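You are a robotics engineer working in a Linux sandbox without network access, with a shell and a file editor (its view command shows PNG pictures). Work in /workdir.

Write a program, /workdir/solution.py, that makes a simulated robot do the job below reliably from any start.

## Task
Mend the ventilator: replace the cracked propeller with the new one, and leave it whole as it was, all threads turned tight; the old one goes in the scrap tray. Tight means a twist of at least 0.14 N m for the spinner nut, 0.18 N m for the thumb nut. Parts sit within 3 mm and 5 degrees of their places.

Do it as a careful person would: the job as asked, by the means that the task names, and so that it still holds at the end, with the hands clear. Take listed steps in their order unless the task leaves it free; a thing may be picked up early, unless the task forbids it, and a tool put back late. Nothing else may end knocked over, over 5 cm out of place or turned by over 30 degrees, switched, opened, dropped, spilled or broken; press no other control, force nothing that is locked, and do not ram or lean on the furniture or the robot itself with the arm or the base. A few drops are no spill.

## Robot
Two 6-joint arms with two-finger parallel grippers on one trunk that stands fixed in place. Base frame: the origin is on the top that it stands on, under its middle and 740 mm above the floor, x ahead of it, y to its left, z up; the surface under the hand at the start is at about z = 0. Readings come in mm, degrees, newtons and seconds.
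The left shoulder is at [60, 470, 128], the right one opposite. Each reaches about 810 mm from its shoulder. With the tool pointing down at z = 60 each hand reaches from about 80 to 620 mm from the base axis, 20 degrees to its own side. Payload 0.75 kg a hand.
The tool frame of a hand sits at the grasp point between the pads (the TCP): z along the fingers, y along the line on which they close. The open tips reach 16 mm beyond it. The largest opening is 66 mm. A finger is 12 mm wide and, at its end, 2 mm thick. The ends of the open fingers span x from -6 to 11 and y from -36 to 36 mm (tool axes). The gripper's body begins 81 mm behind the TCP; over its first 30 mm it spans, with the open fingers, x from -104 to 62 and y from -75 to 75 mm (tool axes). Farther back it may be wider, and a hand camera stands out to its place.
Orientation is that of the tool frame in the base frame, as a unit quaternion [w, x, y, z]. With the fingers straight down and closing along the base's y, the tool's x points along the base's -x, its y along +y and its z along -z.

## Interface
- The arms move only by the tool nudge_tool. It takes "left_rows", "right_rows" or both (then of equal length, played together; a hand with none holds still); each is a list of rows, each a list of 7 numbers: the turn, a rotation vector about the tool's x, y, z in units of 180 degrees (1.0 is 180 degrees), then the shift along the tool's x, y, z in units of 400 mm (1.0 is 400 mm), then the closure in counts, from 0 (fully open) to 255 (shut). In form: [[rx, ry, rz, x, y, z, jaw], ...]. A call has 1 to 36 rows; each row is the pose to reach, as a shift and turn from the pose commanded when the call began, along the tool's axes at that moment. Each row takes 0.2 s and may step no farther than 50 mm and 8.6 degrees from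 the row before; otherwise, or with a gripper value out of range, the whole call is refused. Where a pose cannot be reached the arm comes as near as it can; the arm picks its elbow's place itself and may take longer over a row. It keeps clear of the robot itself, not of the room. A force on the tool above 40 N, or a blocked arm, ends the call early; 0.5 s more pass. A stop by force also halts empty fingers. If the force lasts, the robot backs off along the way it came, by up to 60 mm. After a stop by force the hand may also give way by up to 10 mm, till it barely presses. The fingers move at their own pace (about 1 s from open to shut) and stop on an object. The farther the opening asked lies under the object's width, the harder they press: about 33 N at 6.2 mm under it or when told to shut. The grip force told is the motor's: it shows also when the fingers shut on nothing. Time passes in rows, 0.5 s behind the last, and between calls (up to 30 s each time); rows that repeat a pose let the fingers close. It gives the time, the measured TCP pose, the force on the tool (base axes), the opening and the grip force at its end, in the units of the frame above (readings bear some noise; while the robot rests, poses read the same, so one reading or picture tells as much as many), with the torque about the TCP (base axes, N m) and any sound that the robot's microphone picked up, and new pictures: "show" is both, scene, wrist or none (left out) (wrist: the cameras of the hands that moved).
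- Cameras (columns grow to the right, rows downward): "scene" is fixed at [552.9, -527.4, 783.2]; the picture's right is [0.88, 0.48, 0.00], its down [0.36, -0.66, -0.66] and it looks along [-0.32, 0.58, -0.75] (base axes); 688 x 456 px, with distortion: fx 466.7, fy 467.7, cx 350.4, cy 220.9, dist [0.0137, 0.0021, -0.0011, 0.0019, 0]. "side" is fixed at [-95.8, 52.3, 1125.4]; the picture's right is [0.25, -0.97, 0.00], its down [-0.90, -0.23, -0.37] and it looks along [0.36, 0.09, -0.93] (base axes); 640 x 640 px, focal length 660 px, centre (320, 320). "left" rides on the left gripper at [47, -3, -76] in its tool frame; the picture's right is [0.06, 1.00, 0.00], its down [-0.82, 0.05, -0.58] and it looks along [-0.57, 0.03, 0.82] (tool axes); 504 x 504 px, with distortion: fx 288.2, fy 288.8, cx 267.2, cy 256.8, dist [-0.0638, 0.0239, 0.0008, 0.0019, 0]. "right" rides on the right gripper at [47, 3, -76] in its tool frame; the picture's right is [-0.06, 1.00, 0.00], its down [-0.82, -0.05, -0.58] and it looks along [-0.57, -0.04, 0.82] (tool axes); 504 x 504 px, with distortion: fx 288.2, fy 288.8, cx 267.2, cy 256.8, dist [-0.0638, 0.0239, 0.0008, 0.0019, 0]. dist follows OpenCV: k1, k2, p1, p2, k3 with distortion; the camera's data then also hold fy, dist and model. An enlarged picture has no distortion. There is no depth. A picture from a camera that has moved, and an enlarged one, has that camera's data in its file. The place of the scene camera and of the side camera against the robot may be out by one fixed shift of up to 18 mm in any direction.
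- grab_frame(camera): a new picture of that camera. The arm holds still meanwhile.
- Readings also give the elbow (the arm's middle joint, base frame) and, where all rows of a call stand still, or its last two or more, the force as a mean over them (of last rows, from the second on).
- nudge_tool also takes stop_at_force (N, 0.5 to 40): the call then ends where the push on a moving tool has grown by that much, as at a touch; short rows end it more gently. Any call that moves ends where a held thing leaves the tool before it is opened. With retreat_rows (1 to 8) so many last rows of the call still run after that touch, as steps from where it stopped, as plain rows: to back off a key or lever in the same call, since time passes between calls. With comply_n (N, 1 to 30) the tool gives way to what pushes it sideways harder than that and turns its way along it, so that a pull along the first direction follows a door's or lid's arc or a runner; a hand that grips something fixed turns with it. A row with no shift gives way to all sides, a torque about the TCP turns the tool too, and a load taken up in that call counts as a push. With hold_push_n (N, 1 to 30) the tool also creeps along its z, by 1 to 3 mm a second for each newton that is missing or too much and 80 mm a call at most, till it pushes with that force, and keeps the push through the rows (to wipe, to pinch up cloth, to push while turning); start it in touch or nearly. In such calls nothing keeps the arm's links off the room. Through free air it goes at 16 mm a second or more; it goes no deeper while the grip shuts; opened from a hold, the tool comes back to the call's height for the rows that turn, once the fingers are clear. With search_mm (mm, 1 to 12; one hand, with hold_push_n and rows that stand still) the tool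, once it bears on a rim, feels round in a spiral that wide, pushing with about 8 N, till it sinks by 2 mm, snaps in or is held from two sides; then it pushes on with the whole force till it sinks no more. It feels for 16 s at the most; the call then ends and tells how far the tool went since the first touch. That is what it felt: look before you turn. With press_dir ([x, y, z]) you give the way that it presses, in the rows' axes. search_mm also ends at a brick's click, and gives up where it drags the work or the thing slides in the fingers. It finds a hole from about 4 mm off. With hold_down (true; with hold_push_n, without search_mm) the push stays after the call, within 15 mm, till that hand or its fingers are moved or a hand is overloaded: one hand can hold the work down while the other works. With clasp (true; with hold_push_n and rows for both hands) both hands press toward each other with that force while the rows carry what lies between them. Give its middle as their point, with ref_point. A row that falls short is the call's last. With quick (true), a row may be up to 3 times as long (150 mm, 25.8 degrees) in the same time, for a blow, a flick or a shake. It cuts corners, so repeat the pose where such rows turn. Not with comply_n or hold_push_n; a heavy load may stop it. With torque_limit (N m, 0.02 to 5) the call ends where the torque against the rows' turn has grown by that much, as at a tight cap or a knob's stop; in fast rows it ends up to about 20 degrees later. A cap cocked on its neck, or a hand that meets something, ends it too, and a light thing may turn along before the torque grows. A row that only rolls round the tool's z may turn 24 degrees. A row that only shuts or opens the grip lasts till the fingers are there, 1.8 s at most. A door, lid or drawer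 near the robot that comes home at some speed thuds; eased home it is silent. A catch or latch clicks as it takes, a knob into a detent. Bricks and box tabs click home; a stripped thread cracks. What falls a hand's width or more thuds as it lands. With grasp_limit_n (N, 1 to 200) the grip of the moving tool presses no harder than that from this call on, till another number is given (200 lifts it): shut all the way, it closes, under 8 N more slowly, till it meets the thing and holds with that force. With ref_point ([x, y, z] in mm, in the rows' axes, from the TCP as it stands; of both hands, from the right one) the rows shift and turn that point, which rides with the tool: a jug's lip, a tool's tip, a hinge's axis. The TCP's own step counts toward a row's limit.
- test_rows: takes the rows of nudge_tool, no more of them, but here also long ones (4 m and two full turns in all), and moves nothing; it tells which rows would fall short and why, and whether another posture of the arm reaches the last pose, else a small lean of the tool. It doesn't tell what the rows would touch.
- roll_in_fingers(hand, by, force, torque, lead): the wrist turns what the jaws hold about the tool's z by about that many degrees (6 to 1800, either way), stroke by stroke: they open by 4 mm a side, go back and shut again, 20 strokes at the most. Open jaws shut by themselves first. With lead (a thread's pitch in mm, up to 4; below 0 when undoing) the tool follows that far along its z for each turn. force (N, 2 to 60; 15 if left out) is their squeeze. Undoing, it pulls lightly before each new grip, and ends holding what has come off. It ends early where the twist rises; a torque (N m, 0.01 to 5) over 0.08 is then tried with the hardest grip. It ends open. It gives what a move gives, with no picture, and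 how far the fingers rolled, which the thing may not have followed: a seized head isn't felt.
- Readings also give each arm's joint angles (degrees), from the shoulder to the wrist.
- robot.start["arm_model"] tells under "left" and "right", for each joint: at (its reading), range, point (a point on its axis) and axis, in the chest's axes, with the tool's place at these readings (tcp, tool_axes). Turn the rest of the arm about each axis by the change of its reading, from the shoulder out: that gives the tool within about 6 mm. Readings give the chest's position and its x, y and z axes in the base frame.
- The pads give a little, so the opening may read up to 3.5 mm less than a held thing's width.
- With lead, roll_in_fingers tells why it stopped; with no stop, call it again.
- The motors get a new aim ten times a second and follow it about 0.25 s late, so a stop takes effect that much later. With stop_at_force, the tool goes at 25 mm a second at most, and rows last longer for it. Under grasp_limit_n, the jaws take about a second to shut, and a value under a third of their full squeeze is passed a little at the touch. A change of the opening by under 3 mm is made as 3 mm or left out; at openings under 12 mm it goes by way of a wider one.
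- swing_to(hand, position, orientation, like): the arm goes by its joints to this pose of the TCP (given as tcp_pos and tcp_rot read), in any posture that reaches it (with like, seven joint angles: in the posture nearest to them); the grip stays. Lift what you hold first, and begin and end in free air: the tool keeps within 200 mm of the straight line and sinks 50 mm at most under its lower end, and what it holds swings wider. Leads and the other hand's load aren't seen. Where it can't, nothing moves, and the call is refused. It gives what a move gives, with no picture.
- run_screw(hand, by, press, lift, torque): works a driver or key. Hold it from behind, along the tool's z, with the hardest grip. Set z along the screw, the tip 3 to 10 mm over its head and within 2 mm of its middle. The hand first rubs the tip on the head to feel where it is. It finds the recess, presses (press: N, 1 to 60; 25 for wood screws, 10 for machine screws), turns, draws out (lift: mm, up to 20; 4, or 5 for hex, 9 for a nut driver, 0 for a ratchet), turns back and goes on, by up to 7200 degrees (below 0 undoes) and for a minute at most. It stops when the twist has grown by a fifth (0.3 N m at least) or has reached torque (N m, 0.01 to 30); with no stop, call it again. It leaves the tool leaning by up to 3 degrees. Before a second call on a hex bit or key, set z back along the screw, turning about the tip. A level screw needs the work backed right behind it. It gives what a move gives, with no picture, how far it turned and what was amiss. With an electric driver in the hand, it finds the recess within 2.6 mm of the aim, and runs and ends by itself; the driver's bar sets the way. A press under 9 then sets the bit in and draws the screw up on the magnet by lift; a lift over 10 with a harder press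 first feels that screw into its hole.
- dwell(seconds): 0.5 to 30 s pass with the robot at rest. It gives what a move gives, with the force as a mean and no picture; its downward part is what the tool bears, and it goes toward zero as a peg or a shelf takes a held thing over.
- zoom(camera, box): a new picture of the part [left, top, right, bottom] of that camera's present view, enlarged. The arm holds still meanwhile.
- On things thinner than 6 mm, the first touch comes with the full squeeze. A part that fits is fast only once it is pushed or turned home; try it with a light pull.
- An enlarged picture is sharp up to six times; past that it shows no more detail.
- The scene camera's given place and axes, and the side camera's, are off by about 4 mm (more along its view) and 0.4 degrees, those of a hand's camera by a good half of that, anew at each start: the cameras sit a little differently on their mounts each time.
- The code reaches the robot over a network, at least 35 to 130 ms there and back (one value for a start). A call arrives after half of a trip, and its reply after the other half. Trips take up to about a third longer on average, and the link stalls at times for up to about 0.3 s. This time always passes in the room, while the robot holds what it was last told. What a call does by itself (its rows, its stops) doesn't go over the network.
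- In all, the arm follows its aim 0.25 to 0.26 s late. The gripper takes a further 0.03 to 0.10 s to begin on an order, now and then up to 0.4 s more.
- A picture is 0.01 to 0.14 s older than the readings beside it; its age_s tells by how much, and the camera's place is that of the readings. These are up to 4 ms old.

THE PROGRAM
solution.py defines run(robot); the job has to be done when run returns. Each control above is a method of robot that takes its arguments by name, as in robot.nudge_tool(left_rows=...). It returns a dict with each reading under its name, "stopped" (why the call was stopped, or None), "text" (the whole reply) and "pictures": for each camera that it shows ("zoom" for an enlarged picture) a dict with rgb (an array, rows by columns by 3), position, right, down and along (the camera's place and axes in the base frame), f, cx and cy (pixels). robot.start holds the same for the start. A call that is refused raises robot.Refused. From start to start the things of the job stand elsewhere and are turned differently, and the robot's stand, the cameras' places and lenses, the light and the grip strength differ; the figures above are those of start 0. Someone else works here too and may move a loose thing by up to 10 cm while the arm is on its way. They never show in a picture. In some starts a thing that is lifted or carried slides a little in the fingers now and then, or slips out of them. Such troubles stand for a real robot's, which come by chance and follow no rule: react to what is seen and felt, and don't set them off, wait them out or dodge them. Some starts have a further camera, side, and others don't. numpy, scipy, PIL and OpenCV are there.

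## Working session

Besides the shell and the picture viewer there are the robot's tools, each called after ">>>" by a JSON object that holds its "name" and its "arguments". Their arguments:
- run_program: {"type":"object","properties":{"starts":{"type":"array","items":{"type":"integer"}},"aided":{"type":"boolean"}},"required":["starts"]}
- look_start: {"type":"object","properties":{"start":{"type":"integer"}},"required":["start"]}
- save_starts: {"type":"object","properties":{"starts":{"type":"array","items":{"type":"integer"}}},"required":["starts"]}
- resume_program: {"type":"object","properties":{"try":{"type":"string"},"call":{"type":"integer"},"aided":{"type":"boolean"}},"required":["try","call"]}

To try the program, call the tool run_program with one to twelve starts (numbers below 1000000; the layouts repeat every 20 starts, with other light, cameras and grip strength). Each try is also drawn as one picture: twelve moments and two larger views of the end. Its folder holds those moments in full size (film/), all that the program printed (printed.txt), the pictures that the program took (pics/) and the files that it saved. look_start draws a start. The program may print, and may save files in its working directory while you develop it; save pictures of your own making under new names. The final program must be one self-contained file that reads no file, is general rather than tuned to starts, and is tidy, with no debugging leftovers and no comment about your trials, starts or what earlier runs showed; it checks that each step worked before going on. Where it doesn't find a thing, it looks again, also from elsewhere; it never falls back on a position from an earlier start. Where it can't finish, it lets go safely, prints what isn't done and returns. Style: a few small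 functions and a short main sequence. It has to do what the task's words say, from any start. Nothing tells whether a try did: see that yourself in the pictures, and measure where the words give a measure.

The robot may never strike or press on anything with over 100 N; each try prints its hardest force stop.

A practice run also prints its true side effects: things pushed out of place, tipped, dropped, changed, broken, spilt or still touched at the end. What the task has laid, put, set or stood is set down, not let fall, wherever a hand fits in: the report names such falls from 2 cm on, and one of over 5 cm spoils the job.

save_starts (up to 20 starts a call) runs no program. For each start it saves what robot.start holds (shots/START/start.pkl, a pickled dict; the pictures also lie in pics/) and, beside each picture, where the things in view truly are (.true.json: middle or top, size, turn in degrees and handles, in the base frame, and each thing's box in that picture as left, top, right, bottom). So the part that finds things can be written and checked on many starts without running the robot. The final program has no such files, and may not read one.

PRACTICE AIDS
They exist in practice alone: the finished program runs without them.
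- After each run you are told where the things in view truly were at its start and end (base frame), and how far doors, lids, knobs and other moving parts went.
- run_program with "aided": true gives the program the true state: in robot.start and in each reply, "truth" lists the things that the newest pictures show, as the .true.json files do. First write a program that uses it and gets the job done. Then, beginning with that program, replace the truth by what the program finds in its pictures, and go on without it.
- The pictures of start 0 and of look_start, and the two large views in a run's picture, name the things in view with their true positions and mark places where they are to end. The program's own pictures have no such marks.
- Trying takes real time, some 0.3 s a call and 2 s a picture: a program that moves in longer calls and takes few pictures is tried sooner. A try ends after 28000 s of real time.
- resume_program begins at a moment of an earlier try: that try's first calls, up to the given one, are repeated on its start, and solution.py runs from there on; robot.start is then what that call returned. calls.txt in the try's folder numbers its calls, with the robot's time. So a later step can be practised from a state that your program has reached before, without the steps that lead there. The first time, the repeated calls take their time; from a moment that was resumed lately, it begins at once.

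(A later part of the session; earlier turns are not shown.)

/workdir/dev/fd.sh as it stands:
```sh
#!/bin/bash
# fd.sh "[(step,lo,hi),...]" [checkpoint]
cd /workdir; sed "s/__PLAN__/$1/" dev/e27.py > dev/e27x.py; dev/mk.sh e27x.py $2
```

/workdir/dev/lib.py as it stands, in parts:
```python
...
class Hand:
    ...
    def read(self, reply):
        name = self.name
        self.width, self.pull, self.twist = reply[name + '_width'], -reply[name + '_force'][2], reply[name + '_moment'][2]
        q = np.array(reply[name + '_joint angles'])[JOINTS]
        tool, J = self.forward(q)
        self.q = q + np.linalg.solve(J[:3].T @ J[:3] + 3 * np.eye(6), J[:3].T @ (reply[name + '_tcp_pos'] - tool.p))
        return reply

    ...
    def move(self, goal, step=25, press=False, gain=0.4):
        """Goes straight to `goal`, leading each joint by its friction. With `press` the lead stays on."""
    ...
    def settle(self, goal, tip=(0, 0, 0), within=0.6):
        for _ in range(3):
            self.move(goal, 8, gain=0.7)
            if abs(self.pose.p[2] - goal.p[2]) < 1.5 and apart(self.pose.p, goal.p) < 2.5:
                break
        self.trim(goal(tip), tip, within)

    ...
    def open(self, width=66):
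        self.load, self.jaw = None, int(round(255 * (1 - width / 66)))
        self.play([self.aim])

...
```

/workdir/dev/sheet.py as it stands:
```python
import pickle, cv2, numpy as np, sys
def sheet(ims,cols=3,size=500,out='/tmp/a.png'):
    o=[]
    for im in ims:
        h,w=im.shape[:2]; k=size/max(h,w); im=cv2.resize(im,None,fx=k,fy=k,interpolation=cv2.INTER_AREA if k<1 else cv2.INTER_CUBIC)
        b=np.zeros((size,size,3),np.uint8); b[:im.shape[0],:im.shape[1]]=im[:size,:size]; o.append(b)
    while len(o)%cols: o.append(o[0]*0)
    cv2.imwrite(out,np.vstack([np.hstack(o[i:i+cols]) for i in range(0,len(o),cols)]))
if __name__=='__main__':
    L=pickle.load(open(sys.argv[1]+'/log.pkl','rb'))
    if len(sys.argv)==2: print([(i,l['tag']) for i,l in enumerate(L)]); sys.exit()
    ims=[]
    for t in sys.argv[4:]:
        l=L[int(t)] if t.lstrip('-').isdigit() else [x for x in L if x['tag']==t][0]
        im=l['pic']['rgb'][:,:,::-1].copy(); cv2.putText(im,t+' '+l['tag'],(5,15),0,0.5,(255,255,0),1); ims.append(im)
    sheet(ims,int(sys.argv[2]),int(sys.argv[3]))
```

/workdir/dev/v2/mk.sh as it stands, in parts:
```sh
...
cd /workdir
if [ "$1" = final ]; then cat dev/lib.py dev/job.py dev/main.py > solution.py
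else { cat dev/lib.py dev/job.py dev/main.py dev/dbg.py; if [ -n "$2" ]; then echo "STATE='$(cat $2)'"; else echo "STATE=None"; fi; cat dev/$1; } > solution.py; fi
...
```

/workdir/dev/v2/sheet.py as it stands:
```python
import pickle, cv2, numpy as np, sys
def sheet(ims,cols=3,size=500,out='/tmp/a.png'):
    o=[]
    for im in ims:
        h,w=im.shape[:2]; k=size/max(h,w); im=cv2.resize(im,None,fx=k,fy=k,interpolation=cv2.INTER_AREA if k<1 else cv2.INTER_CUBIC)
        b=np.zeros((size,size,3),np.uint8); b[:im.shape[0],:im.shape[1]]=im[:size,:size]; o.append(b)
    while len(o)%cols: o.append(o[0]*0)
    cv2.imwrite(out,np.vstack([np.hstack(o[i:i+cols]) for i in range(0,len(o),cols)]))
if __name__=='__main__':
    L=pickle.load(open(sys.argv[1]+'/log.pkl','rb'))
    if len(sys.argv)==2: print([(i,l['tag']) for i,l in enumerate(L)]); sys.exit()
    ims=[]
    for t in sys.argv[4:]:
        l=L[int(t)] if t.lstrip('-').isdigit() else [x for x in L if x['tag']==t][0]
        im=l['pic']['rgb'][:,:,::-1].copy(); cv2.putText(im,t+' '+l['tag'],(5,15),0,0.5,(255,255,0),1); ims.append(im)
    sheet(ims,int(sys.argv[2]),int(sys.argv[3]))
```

```bash
cd /workdir; grep -n -A60 "STEP 4" runs/067_start242/dbg.txt | cut -c1-230 | head -90; echo; grep -n -B22 -A14 "TROUBLE the fingers" runs/067_start248/dbg.txt | cut -c1-220
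```

```text
157:STEP 4 fit the new propeller
158-  r move t=369.7 c197 to [ 159.68 -198.17  200.  ] miss [ 1.17 -3.25  2.84] rot [ 0.8  -1.03 -0.13] F [1.8 2.3 3. ] w 66.0 
159-   find #27 NEW_PROPELLER [ 170.14 -110.32   -0.23] rot [ 0.1  -0.07  6.93] moved [ 0.14 59.68 -0.23] hits 222 1.00 truth [174.0, -109.0] foot 0.0 tilt 0 yaw 121.0
160-  r move t=372.2 c199 to [ 125.85 -236.42  202.84] miss [ 0.24 -0.14  2.76] rot [ 0.54 -0.74 -0.04] F [1.4 3.4 2.6] w 66.0 
161-   find #28 NEW_PROPELLER [ 170.07 -109.99   -0.23] rot [ 0.16 -0.01  7.02] moved [-0.07  0.33 -0.  ] hits 229 0.99 truth [174.0, -109.0] foot 0.0 tilt 0 yaw 121.0
162-  r move t=375.5 c201 to [ 158.54 -147.97  160.  ] miss [-0.96  1.4   2.71] rot [ 0.37 -0.16  0.15] F [0.1 1.3 1.8] w 66.0 
163-  r move t=377.5 c202 to [ 158.54 -147.97   97.86] miss [ 2.01 -1.8   1.07] rot [ 0.07 -0.27 -0.22] F [1.3 1.3 0.7] w 66.0 
164-   find #29 NEW_PROPELLER [ 168.83 -109.97    0.1 ] rot [ 0.04 -0.1   7.07] moved [-1.23  0.02  0.33] hits 193 0.89 truth [174.0, -109.0] foot 0.0 tilt 0 yaw 121.0
165-  r move t=380.0 c204 to [ 160.55 -149.77  160.  ] miss [ 0.42 -1.48 -1.74] rot [-0.42  0.08 -0.05] F [ 0.2 -0.8 -1.2] w 66.0 
166-  r move t=381.6 c205 to [ 163.45 -127.47  160.  ] miss [ 0.56 -1.14  0.71] rot [ 0.1  -0.08 -0.  ] F [-1.  -2.2 -0.6] w 66.0 
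167-  r move t=384.0 c206 to [ 163.45 -127.47   64.35] miss [0.04 2.54 0.95] rot [ 0.14 -0.3  -0.14] F [-1.3  0.1  0.8] w 66.0 
168-   find #30 NEW_PROPELLER [ 168.84 -109.98   -0.11] rot [ 0.05 -0.06  7.1 ] moved [ 0.01 -0.01 -0.21] hits 162 0.82 truth [174.0, -109.0] foot 0.0 tilt 0 yaw 121.0
169-  r move t=387.7 c209 to [ 168.12 -112.25   38.72] miss [ 0.22 -1.44  0.25] rot [ 0.14 -0.3  -0.42] F [-1.2 -1.   0.3] w 52.9 
170-  r trim c212 miss [0.36 0.25 1.37]
171-  r close new propeller w 36.8 g 32.9 held [20.25  0.17 34.97]
172-  r move t=394.9 c214 to [ 168.3  -111.76   70.26] miss [-0.72  2.19 -1.93] rot [-0.35  0.28 -0.07] F [ 0.4  2.8 -0.6] w 36.8 
173-  HOLD #31 new propeller moved [ 0.16 -0.07  0.41] tilt 0.4 at [ 168.08 -108.11   28.35] truth [173.0, -107.0] foot 27.0 tilt 1
174-  r move t=397.6 c216 to [ 167.58 -109.57  167.97] miss [-0.96 -0.   -0.33] rot [-0.13  0.3   0.63] F [0.6 2.4 0.5] w 36.8 
175-  r move t=401.1 c217 to [327.87  60.21 167.91] miss [-2.21 -1.32 -4.51] rot [-0.27  0.65  0.45] F [-1.8 -3.  -1. ] w 36.8 
176-CHECKPOINT 4_0t call 220
177-  r move t=406.9 c223 to [324.68  60.14 163.88] miss [-1.04  0.62  0.29] rot [0.17 0.23 0.27] F [-3.2 -7.  -2.1] w 57.7 
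178-  r move t=409.6 c225 to [354.24  80.71 160.  ] miss [0.89 1.71 1.94] rot [ 0.1   0.1  -0.04] F [0.9 0.2 0.7] w 65.8 
179-  r move t=411.6 c226 to [354.24  80.71 106.49] miss [-0.55  0.36 -0.9 ] rot [-0.06  0.18  0.05] F [-3.9 -6.2 -0.3] w 65.8 
180-   find #32 NEW_PROPELLER NONE truth [359.0, 80.0] foot 16.0 tilt 34 yaw 96.0
181-  r move t=414.1 c228 to [347.92  69.09 127.7 ] miss [  0.41   0.7  -13.14] rot [-0.78  0.34  0.08] F [5.5 9.3 0.5] w 65.8 
182-   find #33 NEW_PROPELLER NONE truth [359.0, 80.0] foot 16.0 tilt 35 yaw 96.0
183-  INSPECT new propeller None
184-  r move t=417.5 c231 to [348.11  69.74 160.  ] miss [ 0.43  1.83 -8.18] rot [-0.53  0.26  0.  ] F [ 2.3  3.2 -0.8] w 65.8 
185-  r move t=420.3 c232 to [293.12  -6.5  185.  ] miss [-0.16  0.51  5.47] rot [0.69 0.17 0.19] F [-4.8 -9.3 -5.7] w 65.8 
186-   find #34 NEW_PROPELLER NONE truth [359.0, 80.0] foot 16.0 tilt 35 yaw 96.0
187-   find #34 NEW_PROPELLER NONE truth [359.0, 80.0] foot 16.0 tilt 35 yaw 96.0
188-   find #34 NEW_PROPELLER NONE truth [359.0, 80.0] foot 16.0 tilt 35 yaw 96.0
189-  r move t=437.9 c234 to [207.18  27.9  185.  ] miss [ 0.52  0.2  -3.44] rot [-0.32 -0.44  0.12] F [1.6 2.5 1.2] w 65.8 
190-   find #35 NEW_PROPELLER NONE truth [359.0, 80.0] foot 16.0 tilt 35 yaw 96.0
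191-   find #35 NEW_PROPELLER NONE truth [359.0, 80.0] foot 16.0 tilt 35 yaw 96.0
192-   find #35 NEW_PROPELLER NONE truth [359.0, 80.0] foot 16.0 tilt 35 yaw 96.0
193-  r move t=451.4 c236 to [259.53   8.96 185.  ] miss [-0.5   0.99 -0.37] rot [0.17 0.13 0.3 ] F [3.  8.6 4.9] w 65.8 
194-   find #36 NEW_PROPELLER NONE truth [359.0, 80.0] foot 16.0 tilt 35 yaw 96.0
195-   find #36 NEW_PROPELLER NONE truth [359.0, 80.0] foot 16.0 tilt 35 yaw 96.0
196-   find #36 NEW_PROPELLER NONE truth [359.0, 80.0] foot 16.0 tilt 35 yaw 96.0
197-  r move t=464.8 c238 to [310.75 -74.83 200.  ] miss [ 1.31 -0.06  1.28] rot [ 0.47 -0.18 -0.13] F [1.4 2.3 0.8] w 65.8 
198-   find #37 NEW_PROPELLER NONE truth [359.0, 80.0] foot 16.0 tilt 35 yaw 96.0
199-   find #37 NEW_PROPELLER NONE truth [359.0, 80.0] foot 16.0 tilt 35 yaw 96.0
200-   find #37 NEW_PROPELLER NONE truth [359.0, 80.0] foot 16.0 tilt 35 yaw 96.0
201-  r move t=479.4 c240 to [326.06 -24.5  185.  ] miss [-0.82 -1.98  4.33] rot [0.26 0.04 0.08] F [-5.3 -9.2 -5.5] w 65.8 
202-   find #38 NEW_PROPELLER NONE truth [359.0, 80.0] foot 16.0 tilt 35 yaw 96.0
203-   find #38 NEW_PROPELLER NONE truth [359.0, 80.0] foot 16.0 tilt 35 yaw 96.0
204-   find #38 NEW_PROPELLER NONE truth [359.0, 80.0] foot 16.0 tilt 35 yaw 96.0
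205-  r move t=493.4 c242 to [183.53  34.52 185.  ] miss [-0.81 -2.05 -1.6 ] rot [-0.49 -0.2  -0.05] F [0.  2.7 0.2] w 65.8 
206-   find #39 NEW_PROPELLER NONE truth [359.0, 80.0] foot 16.0 tilt 35 yaw 96.0
207-   find #39 NEW_PROPELLER NONE truth [359.0, 80.0] foot 16.0 tilt 35 yaw 96.0
208-   find #39 NEW_PROPELLER NONE truth [359.0, 80.0] foot 16.0 tilt 35 yaw 96.0
209-  r move t=506.0 c244 to [206.34 -77.61 200.  ] miss [-0.14 -0.94  2.52] rot [ 0.28 -0.02  0.18] F [ 0.6  0.2 -0.6] w 65.8 
210-   find #40 NEW_PROPELLER NONE truth [359.0, 80.0] foot 16.0 tilt 35 yaw 96.0
211-   find #40 NEW_PROPELLER NONE truth [359.0, 80.0] foot 16.0 tilt 35 yaw 96.0
212-   find #40 NEW_PROPELLER NONE truth [359.0, 80.0] foot 16.0 tilt 35 yaw 96.0
213-TROUBLE the new propeller is nowhere to be seen
214-CHECKPOINT 4_1t call 245
215-  r move t=520.5 c248 to [206.72 -79.13 203.74] miss [-0.4   0.02  0.31] rot [-0.05  0.    0.06] F [-1.2 -4.5 -3.7] w 57.7 
216-  r move t=524.7 c250 to [354.24  80.71 160.  ] miss [-0.04  1.12 -2.13] rot [-0.27  0.39 -0.01] F [1.  0.  0.2] w 65.8 
217-  r move t=526.8 c251 to [354.24  80.71 106.49] miss [-1.04 -0.21 -1.3 ] rot [-0.07  0.29  0.03] F [-2.6 -4.2 -1.9] w 65.8 

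80-  INSPECT louvre panel [0.17 0.03 0.01] tilt 0.1 hits 212 0.85
81-  l move t=171.1 c90 to [427.68  63.2  123.  ] miss [ 0.36 -0.27 -2.11] rot [ 0.26  0.25 -0.11] F [-3.1  3.8 -0.7] w 27.9 
82-  l move t=172.6 c91 to [427.68  63.2  123.  ] miss [ 0.22 -0.41 -2.19] rot [-0.03  0.02  0.08] F [-1.4  1.8 -2.3] w 27.9 
83-  l move t=174.2 c92 to [427.68  63.2  123.  ] miss [-0.17 -0.27 -0.56] rot [0.13 0.05 0.08] F [-2.8  5.3 -2.7] w 27.9 
84-  l trim c92 miss [-0.17 -0.27 -0.56]
85-  l close louvre panel w 13.3 g 31.8 held [-1.88  0.07 38.2 ]
86-  l move t=177.7 c94 to [427.01  63.04 155.46] miss [-0.35 -0.41 -0.44] rot [ 0.05  0.19 -0.3 ] F [-3.3  3.7 -2.4] w 13.3 
87-  HOLD #17 louvre panel NONE truth [407.0, 50.0] foot 117.0 tilt 0
88-  l move t=179.9 c96 to [426.66  62.63 165.47] miss [ 0.08 -0.87  0.61] rot [-0.12  0.03 -0.14] F [ 2.6 -2.7  0.5] w 13.3 
89-  l move t=183.7 c97 to [158.39 192.64 165.47] miss [0.29 1.09 0.91] rot [-0.3  -0.44 -0.1 ] F [ 0.2 -1.5 -2.2] w 13.3 
90-  l move t=185.9 c98 to [158.39 192.64  72.47] miss [1.79 0.47 1.82] rot [-0.34 -0.35  0.3 ] F [-0.9  0.9 -2. ] w 13.3 
91-  HOLD #18 louvre panel moved [-0.27 -0.17 -0.05] tilt 0.5 at [167.81 193.09  36.81] truth [144.0, 188.0] foot 35.0 tilt 0
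92-  l move t=189.4 c100 to [158.64 192.83  33.52] miss [ 1.04 -1.08  4.48] rot [-0.48 -0.13  0.16] F [-0.9  3.2 21.7] w 13.3 PRESS
93-  l move t=193.1 c103 to [159.7  191.6   73.34] miss [-0.59  0.21 -1.63] rot [ 0.09  0.08 -0.14] F [-0.1  0.1 -1.8] w 28.5 
94-STEP 2 take the spinner nut off
95-  l move t=195.3 c104 to [159.11 191.8  160.  ] miss [-0.25  1.04 -1.05] rot [-0.05 -0.01 -0.01] F [ 0.5  2.9 -3.8] w 28.5 
96-  l move t=199.0 c105 to [434.57  63.3  160.  ] miss [-4.74  2.26  1.87] rot [-0.64  0.43 -0.26] F [ 3.  -2.5  2.3] w 28.5 
97-  l move t=200.8 c106 to [434.57  63.3  125.5 ] miss [-0.37 -0.2   0.48] rot [-0.08  0.29 -0.23] F [-1.9  2.4  0.2] w 28.5 
98-  l move t=204.1 c108 to [434.57  63.3   90.5 ] miss [ 0.11 -0.   -5.54] rot [ 0.22  0.43 -0.08] F [-3.8  3.  -1.6] w 45.3 
99-  l move t=205.7 c109 to [434.57  63.3   90.5 ] miss [-0.76  1.59 -5.08] rot [ 0.79  0.58 -0.15] F [-2.1  2.2 -0.4] w 45.3 
100-  l move t=207.3 c110 to [434.57  63.3   90.5 ] miss [ 0.09  0.43 -5.59] rot [0.23 0.31 0.31] F [ 3.5 -5.1  0.1] w 45.3 
101-  l trim c110 miss [ 0.03  0.47 -5.59]
102:TROUBLE the fingers closed to 35.3 mm, not on the spinner nut
103-CHECKPOINT 2_0t call 111
104-  l move t=213.1 c114 to [435.13  63.44 134.75] miss [ 0.91 -0.27  6.52] rot [-0.68 -0.49 -0.15] F [ 6.6 -6.9  3.9] w 50.2 
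105-  l move t=215.6 c116 to [434.57  63.3  125.5 ] miss [ 0.93  0.36 -0.46] rot [-0.11  0.01  0.06] F [ 0.9 -0.4 -1.6] w 66.0 
106-   fit #19 SPINNER [434.53  63.27  69.62] rot [ 0.   -0.    1.51] moved [-0.03 -0.03 -0.38] hits 60 0.94 truth [420.0, 50.0] foot 70.0 tilt 0 yaw -90.0
107-   fit #19 SPINNER [434.53  63.27  69.62] rot [ 0.   -0.    1.51] moved [-0.03 -0.03 -3.38] hits 60 0.94 truth [420.0, 50.0] foot 70.0 tilt 0 yaw -90.0
108-   fit #19 SPINNER [434.53  63.27  69.62] rot [ 0.   -0.    1.51] moved [-0.03 -0.03 -6.38] hits 60 0.94 truth [420.0, 50.0] foot 70.0 tilt 0 yaw -90.0
109-  INSPECT spinner nut [-0.03 -0.03 -0.38] tilt 0.0 hits 60 0.94
110-  l move t=217.7 c118 to [434.57  63.3  125.5 ] miss [ 0.65  0.44 -1.92] rot [ 0.1  -0.07 -0.01] F [ 9.  -9.4  3.3] w 66.0 
111-  l move t=221.2 c120 to [434.57  63.3   90.5 ] miss [ 0.34  0.4  -2.63] rot [ 0.3   0.12 -0.05] F [ 1.2  0.1 -2.3] w 45.0 
112-  l move t=222.8 c121 to [434.57  63.3   90.5 ] miss [-0.39 -0.39 -5.32] rot [ 0.03  0.29 -0.04] F [10.2 -9.3  1.5] w 45.0 
113-  l move t=224.3 c122 to [434.57  63.3   90.5 ] miss [-0.76  1.   -0.76] rot [ 0.37  0.32 -0.05] F [ 4.6 -2.9  0.3] w 45.0 
114-  l trim c124 miss [-0.42  0.24  0.55]
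115-  l close spinner nut w 31.0 g 31.7 held [-0.03  0.26 20.98]
116-  l trim c130 miss [ 0.25 -0.93  0.21]
```

```bash
cd /workdir; python3 dev/sheet.py runs/067_start242 3 504 32 33 34 35 36 38
```

```text
(no output)
```

View /tmp/a.png

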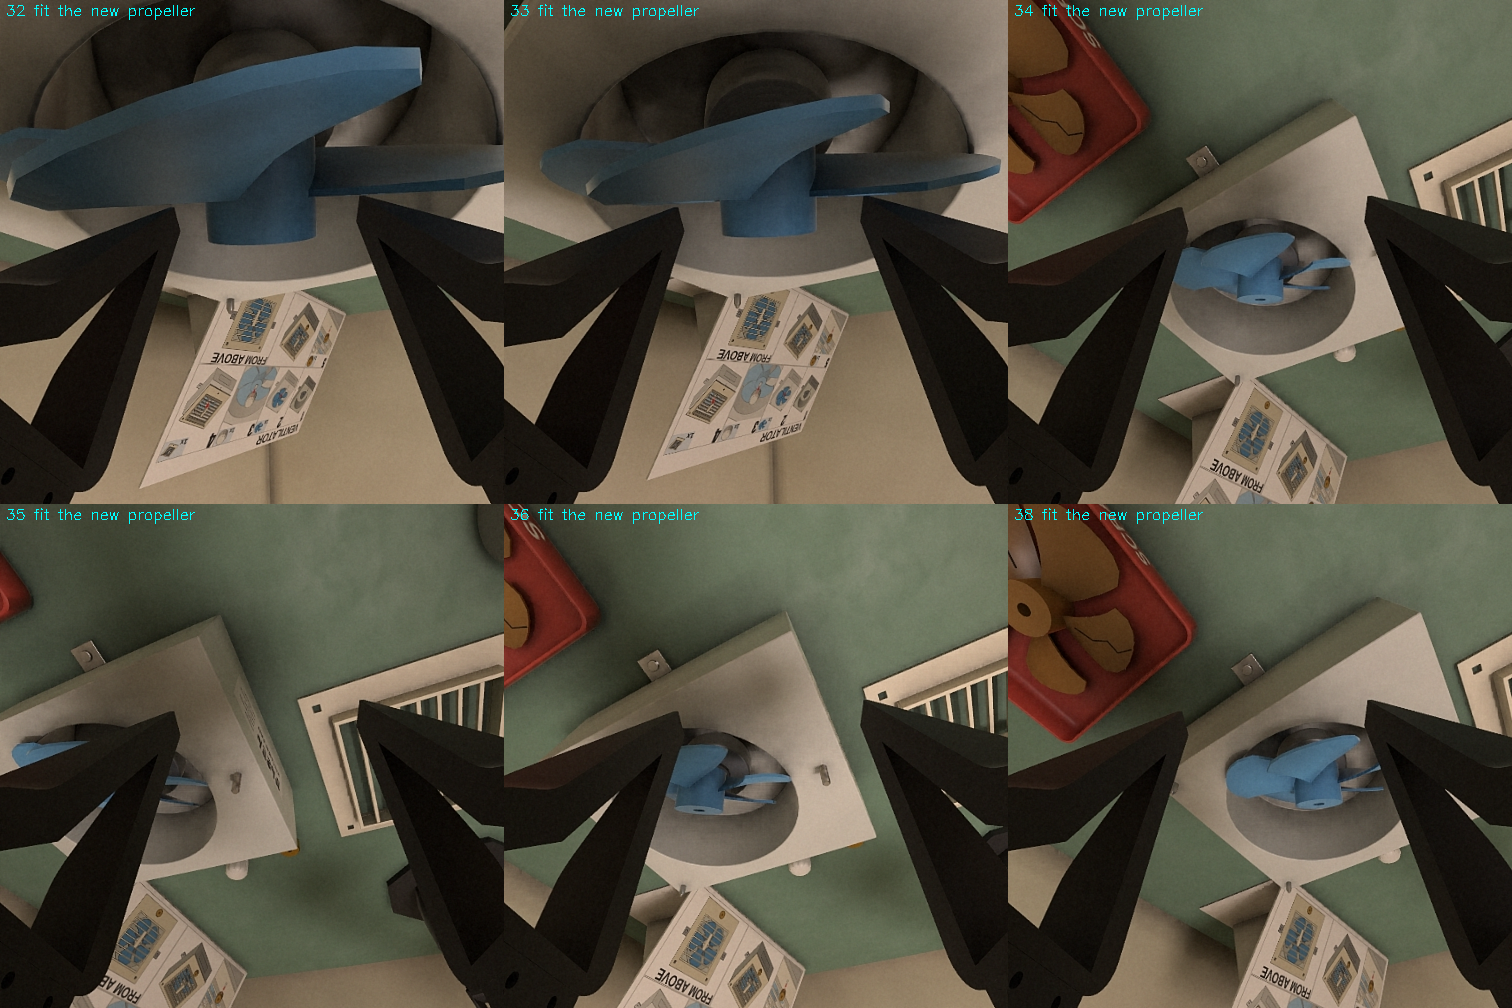

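```bash
cd /workdir; python3 - <<'E'
import re
s=open('dev/lib.py').read()
s=s.replace("""        for _ in range(3):
            self.move(goal, 8, gain=0.7)""","""        for _ in range(5):
            self.move(goal, 8, gain=0.7)""")
open('dev/lib.py','w').write(s)
E
dev/fd.sh "[(6,0.1,1.0),(7,0.1,1.0),(7,0.5,1.0),(6,0.4,1.0)]"
```

```text
(no output)
```

>>> {"name": "run_program", "arguments": {"starts": [300,301,302,303,304,305,306,307,308,309,310,311], "aided": true}}

```text
start 300: the program ran to its end; ended at 976 s after 550 calls; force stops 0; side effects: none; picture: runs/068_start300/film.png
truly, at the start (base frame, mm): propeller middle [184.0, -102.0, 16.0], turned 41.0 degrees; louvre panel middle [307.0, 100.0, 105.0], turned -90.0 degrees; spinner nut middle [320.0, 100.0, 83.0], turned -90.0 degrees; thumb nut middle [213.0, 100.0, 100.0], turned -90.0 degrees; cracked propeller middle [321.0, 100.0, 54.0], turned -90.0 degrees; scrap tray top [420.0, -150.0, 4.0], turned -90.0 degrees; scrap tray middle [420.0, -150.0, 15.0], turned -90.0 degrees; fan leaflet middle [528.0, 476.0, 133.0], turned -94.0 degrees
truly, at the end (base frame, mm): propeller middle [319.0, 101.0, 54.0], turned 34.0 degrees; louvre panel middle [307.0, 100.0, 105.0], turned -90.0 degrees; spinner nut middle [320.0, 100.0, 83.0], turned -63.0 degrees; thumb nut middle [213.0, 100.0, 100.0], turned -80.0 degrees; cracked propeller middle [420.0, -147.0, 20.0], turned -112.0 degrees; scrap tray top [420.0, -150.0, 4.0], turned -90.0 degrees; scrap tray middle [420.0, -150.0, 15.0], turned -90.0 degrees
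DROPPED thumb nut (7, 0.98) (array([-135.,   18.,   13.]), 90)
DONE

start 301: the program ran to its end; ended at 726 s after 406 calls; force stops 0; side effects: none; picture: runs/068_start301/film.png
truly, at the start (base frame, mm): propeller middle [175.0, -70.0, 16.0], turned 162.0 degrees; louvre panel middle [407.0, 100.0, 105.0], turned -90.0 degrees; spinner nut middle [420.0, 100.0, 83.0], turned -90.0 degrees; thumb nut middle [313.0, 100.0, 100.0], turned -90.0 degrees; cracked propeller middle [421.0, 100.0, 54.0], turned -90.0 degrees; scrap tray top [520.0, -150.0, 4.0], turned -90.0 degrees; scrap tray middle [520.0, -150.0, 15.0], turned -90.0 degrees
truly, at the end (base frame, mm): propeller middle [418.0, 99.0, 54.0], turned 148.0 degrees; louvre panel middle [407.0, 100.0, 105.0], turned -90.0 degrees; spinner nut middle [420.0, 100.0, 83.0], turned -96.0 degrees; thumb nut middle [328.0, 279.0, 10.0], turned 20.0 degrees; cracked propeller middle [518.0, -144.0, 20.0], turned -114.0 degrees; scrap tray top [520.0, -150.0, 4.0], turned -90.0 degrees; scrap tray middle [520.0, -150.0, 15.0], turned -90.0 degrees; fan leaflet middle [638.0, 474.0, 133.0], turned -100.0 degrees
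TROUBLE the louvre panel slipped out of the fingers
DROPPED louvre panel (6, 0.78) (array([-68.,  22., 109.]), 2)
DONE

start 302: the program ran to its end; ended at 662 s after 368 calls; force stops 0; side effects: none; picture: runs/068_start302/film.png
truly, at the start (base frame, mm): propeller middle [174.0, -109.0, 16.0], turned 121.0 degrees; louvre panel middle [357.0, 100.0, 105.0], turned -90.0 degrees; spinner nut middle [370.0, 100.0, 83.0], turned -90.0 degrees; thumb nut middle [263.0, 100.0, 100.0], turned -90.0 degrees; cracked propeller middle [371.0, 100.0, 54.0], turned -90.0 degrees; scrap tray top [470.0, -150.0, 4.0], turned -90.0 degrees; scrap tray middle [470.0, -150.0, 15.0], turned -90.0 degrees
truly, at the end (base frame, mm): propeller middle [369.0, 101.0, 54.0], turned 110.0 degrees; louvre panel middle [357.0, 101.0, 105.0], turned -90.0 degrees; spinner nut middle [370.0, 100.0, 83.0], turned -69.0 degrees; thumb nut middle [277.0, 278.0, 10.0], turned 20.0 degrees; cracked propeller middle [472.0, -152.0, 20.0], turned -113.0 degrees; scrap tray top [470.0, -150.0, 4.0], turned -90.0 degrees; scrap tray middle [470.0, -150.0, 15.0], turned -90.0 degrees
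DROPPED louvre panel (6, 0.41) (array([-178.,   47.,   73.]), 25)
DONE

start 303: the program ran to its end; ended at 676 s after 366 calls; force stops 0; side effects: none; picture: runs/068_start303/film.png
truly, at the start (base frame, mm): propeller middle [181.0, -140.0, 16.0], turned 112.0 degrees; louvre panel middle [357.0, 100.0, 105.0], turned -90.0 degrees; spinner nut middle [370.0, 100.0, 83.0], turned -90.0 degrees; thumb nut middle [263.0, 100.0, 100.0], turned -90.0 degrees; cracked propeller middle [371.0, 100.0, 54.0], turned -90.0 degrees; scrap tray top [470.0, -150.0, 4.0], turned -90.0 degrees; scrap tray middle [470.0, -150.0, 15.0], turned -90.0 degrees; fan leaflet middle [634.0, 333.0, 133.0], turned -92.0 degrees
truly, at the end (base frame, mm): propeller middle [369.0, 101.0, 54.0], turned 104.0 degrees; louvre panel middle [357.0, 101.0, 105.0], turned -90.0 degrees; spinner nut middle [370.0, 100.0, 83.0], turned -65.0 degrees; thumb nut middle [274.0, 278.0, 10.0], turned 20.0 degrees; cracked propeller middle [471.0, -149.0, 20.0], turned -114.0 degrees; scrap tray top [470.0, -150.0, 4.0], turned -90.0 degrees; scrap tray middle [470.0, -150.0, 15.0], turned -90.0 degrees; fan leaflet middle [634.0, 333.0, 133.0], turned -92.0 degrees
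DROPPED louvre panel (6, 0.15) (array([-245.,   84.,   20.]), 0)
DONE

start 304: the program ran to its end; ended at 163 s after 93 calls; force stops 0; side effects: kf nut is still touched; picture: runs/068_start304/film.png
truly, at the start (base frame, mm): propeller middle [121.0, -186.0, 16.0], turned -105.0 degrees; louvre panel middle [207.0, 50.0, 105.0], turned -90.0 degrees; spinner nut middle [220.0, 50.0, 83.0], turned -90.0 degrees; thumb nut middle [113.0, 50.0, 100.0], turned -90.0 degrees; cracked propeller middle [221.0, 50.0, 54.0], turned -90.0 degrees; scrap tray top [320.0, -200.0, 4.0], turned -90.0 degrees; scrap tray middle [320.0, -200.0, 15.0], turned -90.0 degrees; fan leaflet middle [456.0, 418.0, 133.0], turned -106.0 degrees
truly, at the end (base frame, mm): propeller middle [121.0, -186.0, 16.0], turned -105.0 degrees; louvre panel middle [208.0, 50.0, 105.0], turned -90.0 degrees; spinner nut middle [220.0, 50.0, 83.0], turned -90.0 degrees; thumb nut middle [111.0, 50.0, 132.0], turned 39.0 degrees; cracked propeller middle [221.0, 50.0, 54.0], turned -90.0 degrees; scrap tray top [320.0, -200.0, 4.0], turned -90.0 degrees; scrap tray middle [320.0, -200.0, 15.0], turned -90.0 degrees
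TROUBLE the left arm cannot reach [119. 228.  54.]
TROUBLE the left arm cannot reach [119. 228.  54.]
TROUBLE the left arm cannot reach [119. 228.  54.]
TROUBLE the left arm cannot reach [119. 228.  54.]
GAVE UP

start 305: the program ran to its end; ended at 1012 s after 568 calls; force stops 0; side effects: none; picture: runs/068_start305/film.png
truly, at the start (base frame, mm): propeller middle [71.0, -181.0, 16.0], turned 35.0 degrees; louvre panel middle [257.0, 50.0, 105.0], turned -90.0 degrees; spinner nut middle [270.0, 50.0, 83.0], turned -90.0 degrees; thumb nut middle [163.0, 50.0, 100.0], turned -90.0 degrees; cracked propeller middle [271.0, 50.0, 54.0], turned -90.0 degrees; scrap tray top [370.0, -200.0, 4.0], turned -90.0 degrees; scrap tray middle [370.0, -200.0, 15.0], turned -90.0 degrees; fan leaflet middle [484.0, 399.0, 133.0], turned -104.0 degrees
truly, at the end (base frame, mm): propeller middle [270.0, 51.0, 54.0], turned 14.0 degrees; louvre panel middle [257.0, 49.0, 105.0], turned -90.0 degrees; spinner nut middle [270.0, 50.0, 83.0], turned -52.0 degrees; thumb nut middle [163.0, 50.0, 100.0], turned 116.0 degrees; cracked propeller middle [373.0, -197.0, 20.0], turned -117.0 degrees; scrap tray top [370.0, -200.0, 4.0], turned -90.0 degrees; scrap tray middle [370.0, -200.0, 15.0], turned -90.0 degrees
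DROPPED thumb nut (7, 0.12) (array([-219.,   86.,   10.]), 180)
DONE

start 306: the program ran to its end; ended at 261 s after 136 calls; force stops 0; side effects: none; picture: runs/068_start306/film.png
truly, at the start (base frame, mm): propeller middle [125.0, -180.0, 16.0], turned -140.0 degrees; louvre panel middle [257.0, 100.0, 105.0], turned -90.0 degrees; spinner nut middle [270.0, 100.0, 83.0], turned -90.0 degrees; thumb nut middle [163.0, 100.0, 100.0], turned -90.0 degrees; cracked propeller middle [271.0, 100.0, 54.0], turned -90.0 degrees; scrap tray top [370.0, -150.0, 4.0], turned -90.0 degrees; scrap tray middle [370.0, -150.0, 15.0], turned -90.0 degrees; fan leaflet middle [439.0, 456.0, 133.0], turned -77.0 degrees
truly, at the end (base frame, mm): propeller middle [125.0, -180.0, 16.0], turned -140.0 degrees; louvre panel middle [258.0, 99.0, 105.0], turned -90.0 degrees; spinner nut middle [270.0, 100.0, 83.0], turned -90.0 degrees; thumb nut middle [-19.0, 91.0, 13.0], turned 67.0 degrees; cracked propeller middle [271.0, 100.0, 54.0], turned -90.0 degrees; scrap tray top [370.0, -150.0, 4.0], turned -90.0 degrees; scrap tray middle [370.0, -150.0, 15.0], turned -90.0 degrees
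TROUBLE the thumb nut slipped out of the fingers
TROUBLE the thumb nut slipped out of the fingers
TROUBLE the thumb nut slipped out of the fingers
TROUBLE the left arm was at the end of its reach
GAVE UP

start 307: the program ran to its end; ended at 661 s after 369 calls; force stops 0; side effects: none; picture: runs/068_start307/film.png
truly, at the start (base frame, mm): propeller middle [161.0, -123.0, 16.0], turned -152.0 degrees; louvre panel middle [357.0, 100.0, 105.0], turned -90.0 degrees; spinner nut middle [370.0, 100.0, 83.0], turned -90.0 degrees; thumb nut middle [263.0, 100.0, 100.0], turned -90.0 degrees; cracked propeller middle [371.0, 100.0, 54.0], turned -90.0 degrees; scrap tray top [470.0, -150.0, 4.0], turned -90.0 degrees; scrap tray middle [470.0, -150.0, 15.0], turned -90.0 degrees; fan leaflet middle [589.0, 447.0, 133.0], turned -80.0 degrees
truly, at the end (base frame, mm): propeller middle [370.0, 98.0, 54.0], turned -157.0 degrees; louvre panel middle [357.0, 100.0, 105.0], turned -90.0 degrees; spinner nut middle [370.0, 100.0, 83.0], turned -76.0 degrees; thumb nut middle [276.0, 280.0, 10.0], turned 21.0 degrees; cracked propeller middle [470.0, -148.0, 20.0], turned -108.0 degrees; scrap tray top [470.0, -150.0, 4.0], turned -90.0 degrees; scrap tray middle [470.0, -150.0, 15.0], turned -90.0 degrees; fan leaflet middle [589.0, 447.0, 133.0], turned -80.0 degrees
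DROPPED louvre panel (6, 0.13) (array([-244.,   77.,   20.]), 0)
DONE

start 308: the program ran to its end; ended at 814 s after 468 calls; force stops 0; side effects: none; picture: runs/068_start308/film.png
truly, at the start (base frame, mm): propeller middle [207.0, -90.0, 16.0], turned 56.0 degrees; louvre panel middle [407.0, 50.0, 105.0], turned -90.0 degrees; spinner nut middle [420.0, 50.0, 83.0], turned -90.0 degrees; thumb nut middle [313.0, 50.0, 100.0], turned -90.0 degrees; cracked propeller middle [421.0, 50.0, 54.0], turned -90.0 degrees; scrap tray top [520.0, -200.0, 4.0], turned -90.0 degrees; scrap tray middle [520.0, -200.0, 15.0], turned -90.0 degrees; fan leaflet middle [673.0, 243.0, 133.0], turned -81.0 degrees
truly, at the end (base frame, mm): propeller middle [420.0, 51.0, 54.0], turned 43.0 degrees; louvre panel middle [407.0, 50.0, 105.0], turned -90.0 degrees; spinner nut middle [420.0, 50.0, 83.0], turned -109.0 degrees; thumb nut middle [313.0, 50.0, 100.0], turned -63.0 degrees; cracked propeller middle [520.0, -200.0, 20.0], turned -114.0 degrees; scrap tray top [520.0, -200.0, 4.0], turned -90.0 degrees; scrap tray middle [520.0, -200.0, 15.0], turned -90.0 degrees; fan leaflet middle [673.0, 243.0, 133.0], turned -81.0 degrees
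DROPPED thumb nut (7, 0.6) (array([-100.,   72.,  100.]), 0)
DONE

start 309: the program ran to its end; ended at 792 s after 394 calls; force stops 0; side effects: none; picture: runs/068_start309/film.png
truly, at the start (base frame, mm): propeller middle [86.0, -179.0, 16.0], turned -112.0 degrees; louvre panel middle [207.0, 50.0, 105.0], turned -90.0 degrees; spinner nut middle [220.0, 50.0, 83.0], turned -90.0 degrees; thumb nut middle [113.0, 50.0, 100.0], turned -90.0 degrees; cracked propeller middle [221.0, 50.0, 54.0], turned -90.0 degrees; scrap tray top [320.0, -200.0, 4.0], turned -90.0 degrees; scrap tray middle [320.0, -200.0, 15.0], turned -90.0 degrees; fan leaflet middle [476.0, 256.0, 133.0], turned -91.0 degrees
truly, at the end (base frame, mm): propeller middle [221.0, 50.0, 54.0], turned -111.0 degrees; louvre panel middle [207.0, 49.0, 105.0], turned -90.0 degrees; spinner nut middle [220.0, 50.0, 83.0], turned -50.0 degrees; thumb nut middle [125.0, 227.0, 10.0], turned 56.0 degrees; cracked propeller middle [321.0, -200.0, 20.0], turned -117.0 degrees; scrap tray top [320.0, -200.0, 4.0], turned -90.0 degrees; scrap tray middle [320.0, -200.0, 15.0], turned -90.0 degrees; fan leaflet middle [476.0, 256.0, 133.0], turned -91.0 degrees
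DROPPED louvre panel (6, 0.47) (array([-167.,  102.,   76.]), 22)
TROUBLE it found no way there; nothing moved
DONE

start 310: the program ran to its end; ended at 1144 s after 638 calls; force stops 0; side effects: none; picture: runs/068_start310/film.png
truly, at the start (base frame, mm): propeller middle [174.0, -65.0, 16.0], turned 84.0 degrees; louvre panel middle [407.0, 50.0, 105.0], turned -90.0 degrees; spinner nut middle [420.0, 50.0, 83.0], turned -90.0 degrees; thumb nut middle [313.0, 50.0, 100.0], turned -90.0 degrees; cracked propeller middle [421.0, 50.0, 54.0], turned -90.0 degrees; scrap tray top [520.0, -200.0, 4.0], turned -90.0 degrees; scrap tray middle [520.0, -200.0, 15.0], turned -90.0 degrees
truly, at the end (base frame, mm): propeller middle [419.0, 52.0, 54.0], turned 65.0 degrees; louvre panel middle [408.0, 49.0, 105.0], turned -90.0 degrees; spinner nut middle [420.0, 50.0, 83.0], turned -90.0 degrees; thumb nut middle [313.0, 50.0, 100.0], turned 138.0 degrees; cracked propeller middle [522.0, -201.0, 20.0], turned -115.0 degrees; scrap tray top [520.0, -200.0, 4.0], turned -90.0 degrees; scrap tray middle [520.0, -200.0, 15.0], turned -90.0 degrees
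TROUBLE the louvre panel slipped out of the fingers
TROUBLE the louvre panel slipped out of the fingers
DROPPED thumb nut (7, 0.99) (array([-107.,   20.,  103.]), 90)
DONE

start 311: the program ran to its end; ended at 701 s after 385 calls; force stops 0; side effects: none; picture: runs/068_start311/film.png
truly, at the start (base frame, mm): propeller middle [168.0, -111.0, 16.0], turned -20.0 degrees; louvre panel middle [357.0, 100.0, 105.0], turned -90.0 degrees; spinner nut middle [370.0, 100.0, 83.0], turned -90.0 degrees; thumb nut middle [263.0, 100.0, 100.0], turned -90.0 degrees; cracked propeller middle [371.0, 100.0, 54.0], turned -90.0 degrees; scrap tray top [470.0, -150.0, 4.0], turned -90.0 degrees; scrap tray middle [470.0, -150.0, 15.0], turned -90.0 degrees
truly, at the end (base frame, mm): propeller middle [371.0, 101.0, 54.0], turned -31.0 degrees; louvre panel middle [357.0, 100.0, 105.0], turned -90.0 degrees; spinner nut middle [370.0, 100.0, 83.0], turned 24.0 degrees; thumb nut middle [275.0, 281.0, 10.0], turned 19.0 degrees; cracked propeller middle [471.0, -150.0, 20.0], turned -114.0 degrees; scrap tray top [470.0, -150.0, 4.0], turned -90.0 degrees; scrap tray middle [470.0, -150.0, 15.0], turned -90.0 degrees
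DROPPED louvre panel (6, 0.47) (array([-173.,   60.,   73.]), 25)
DONE
```

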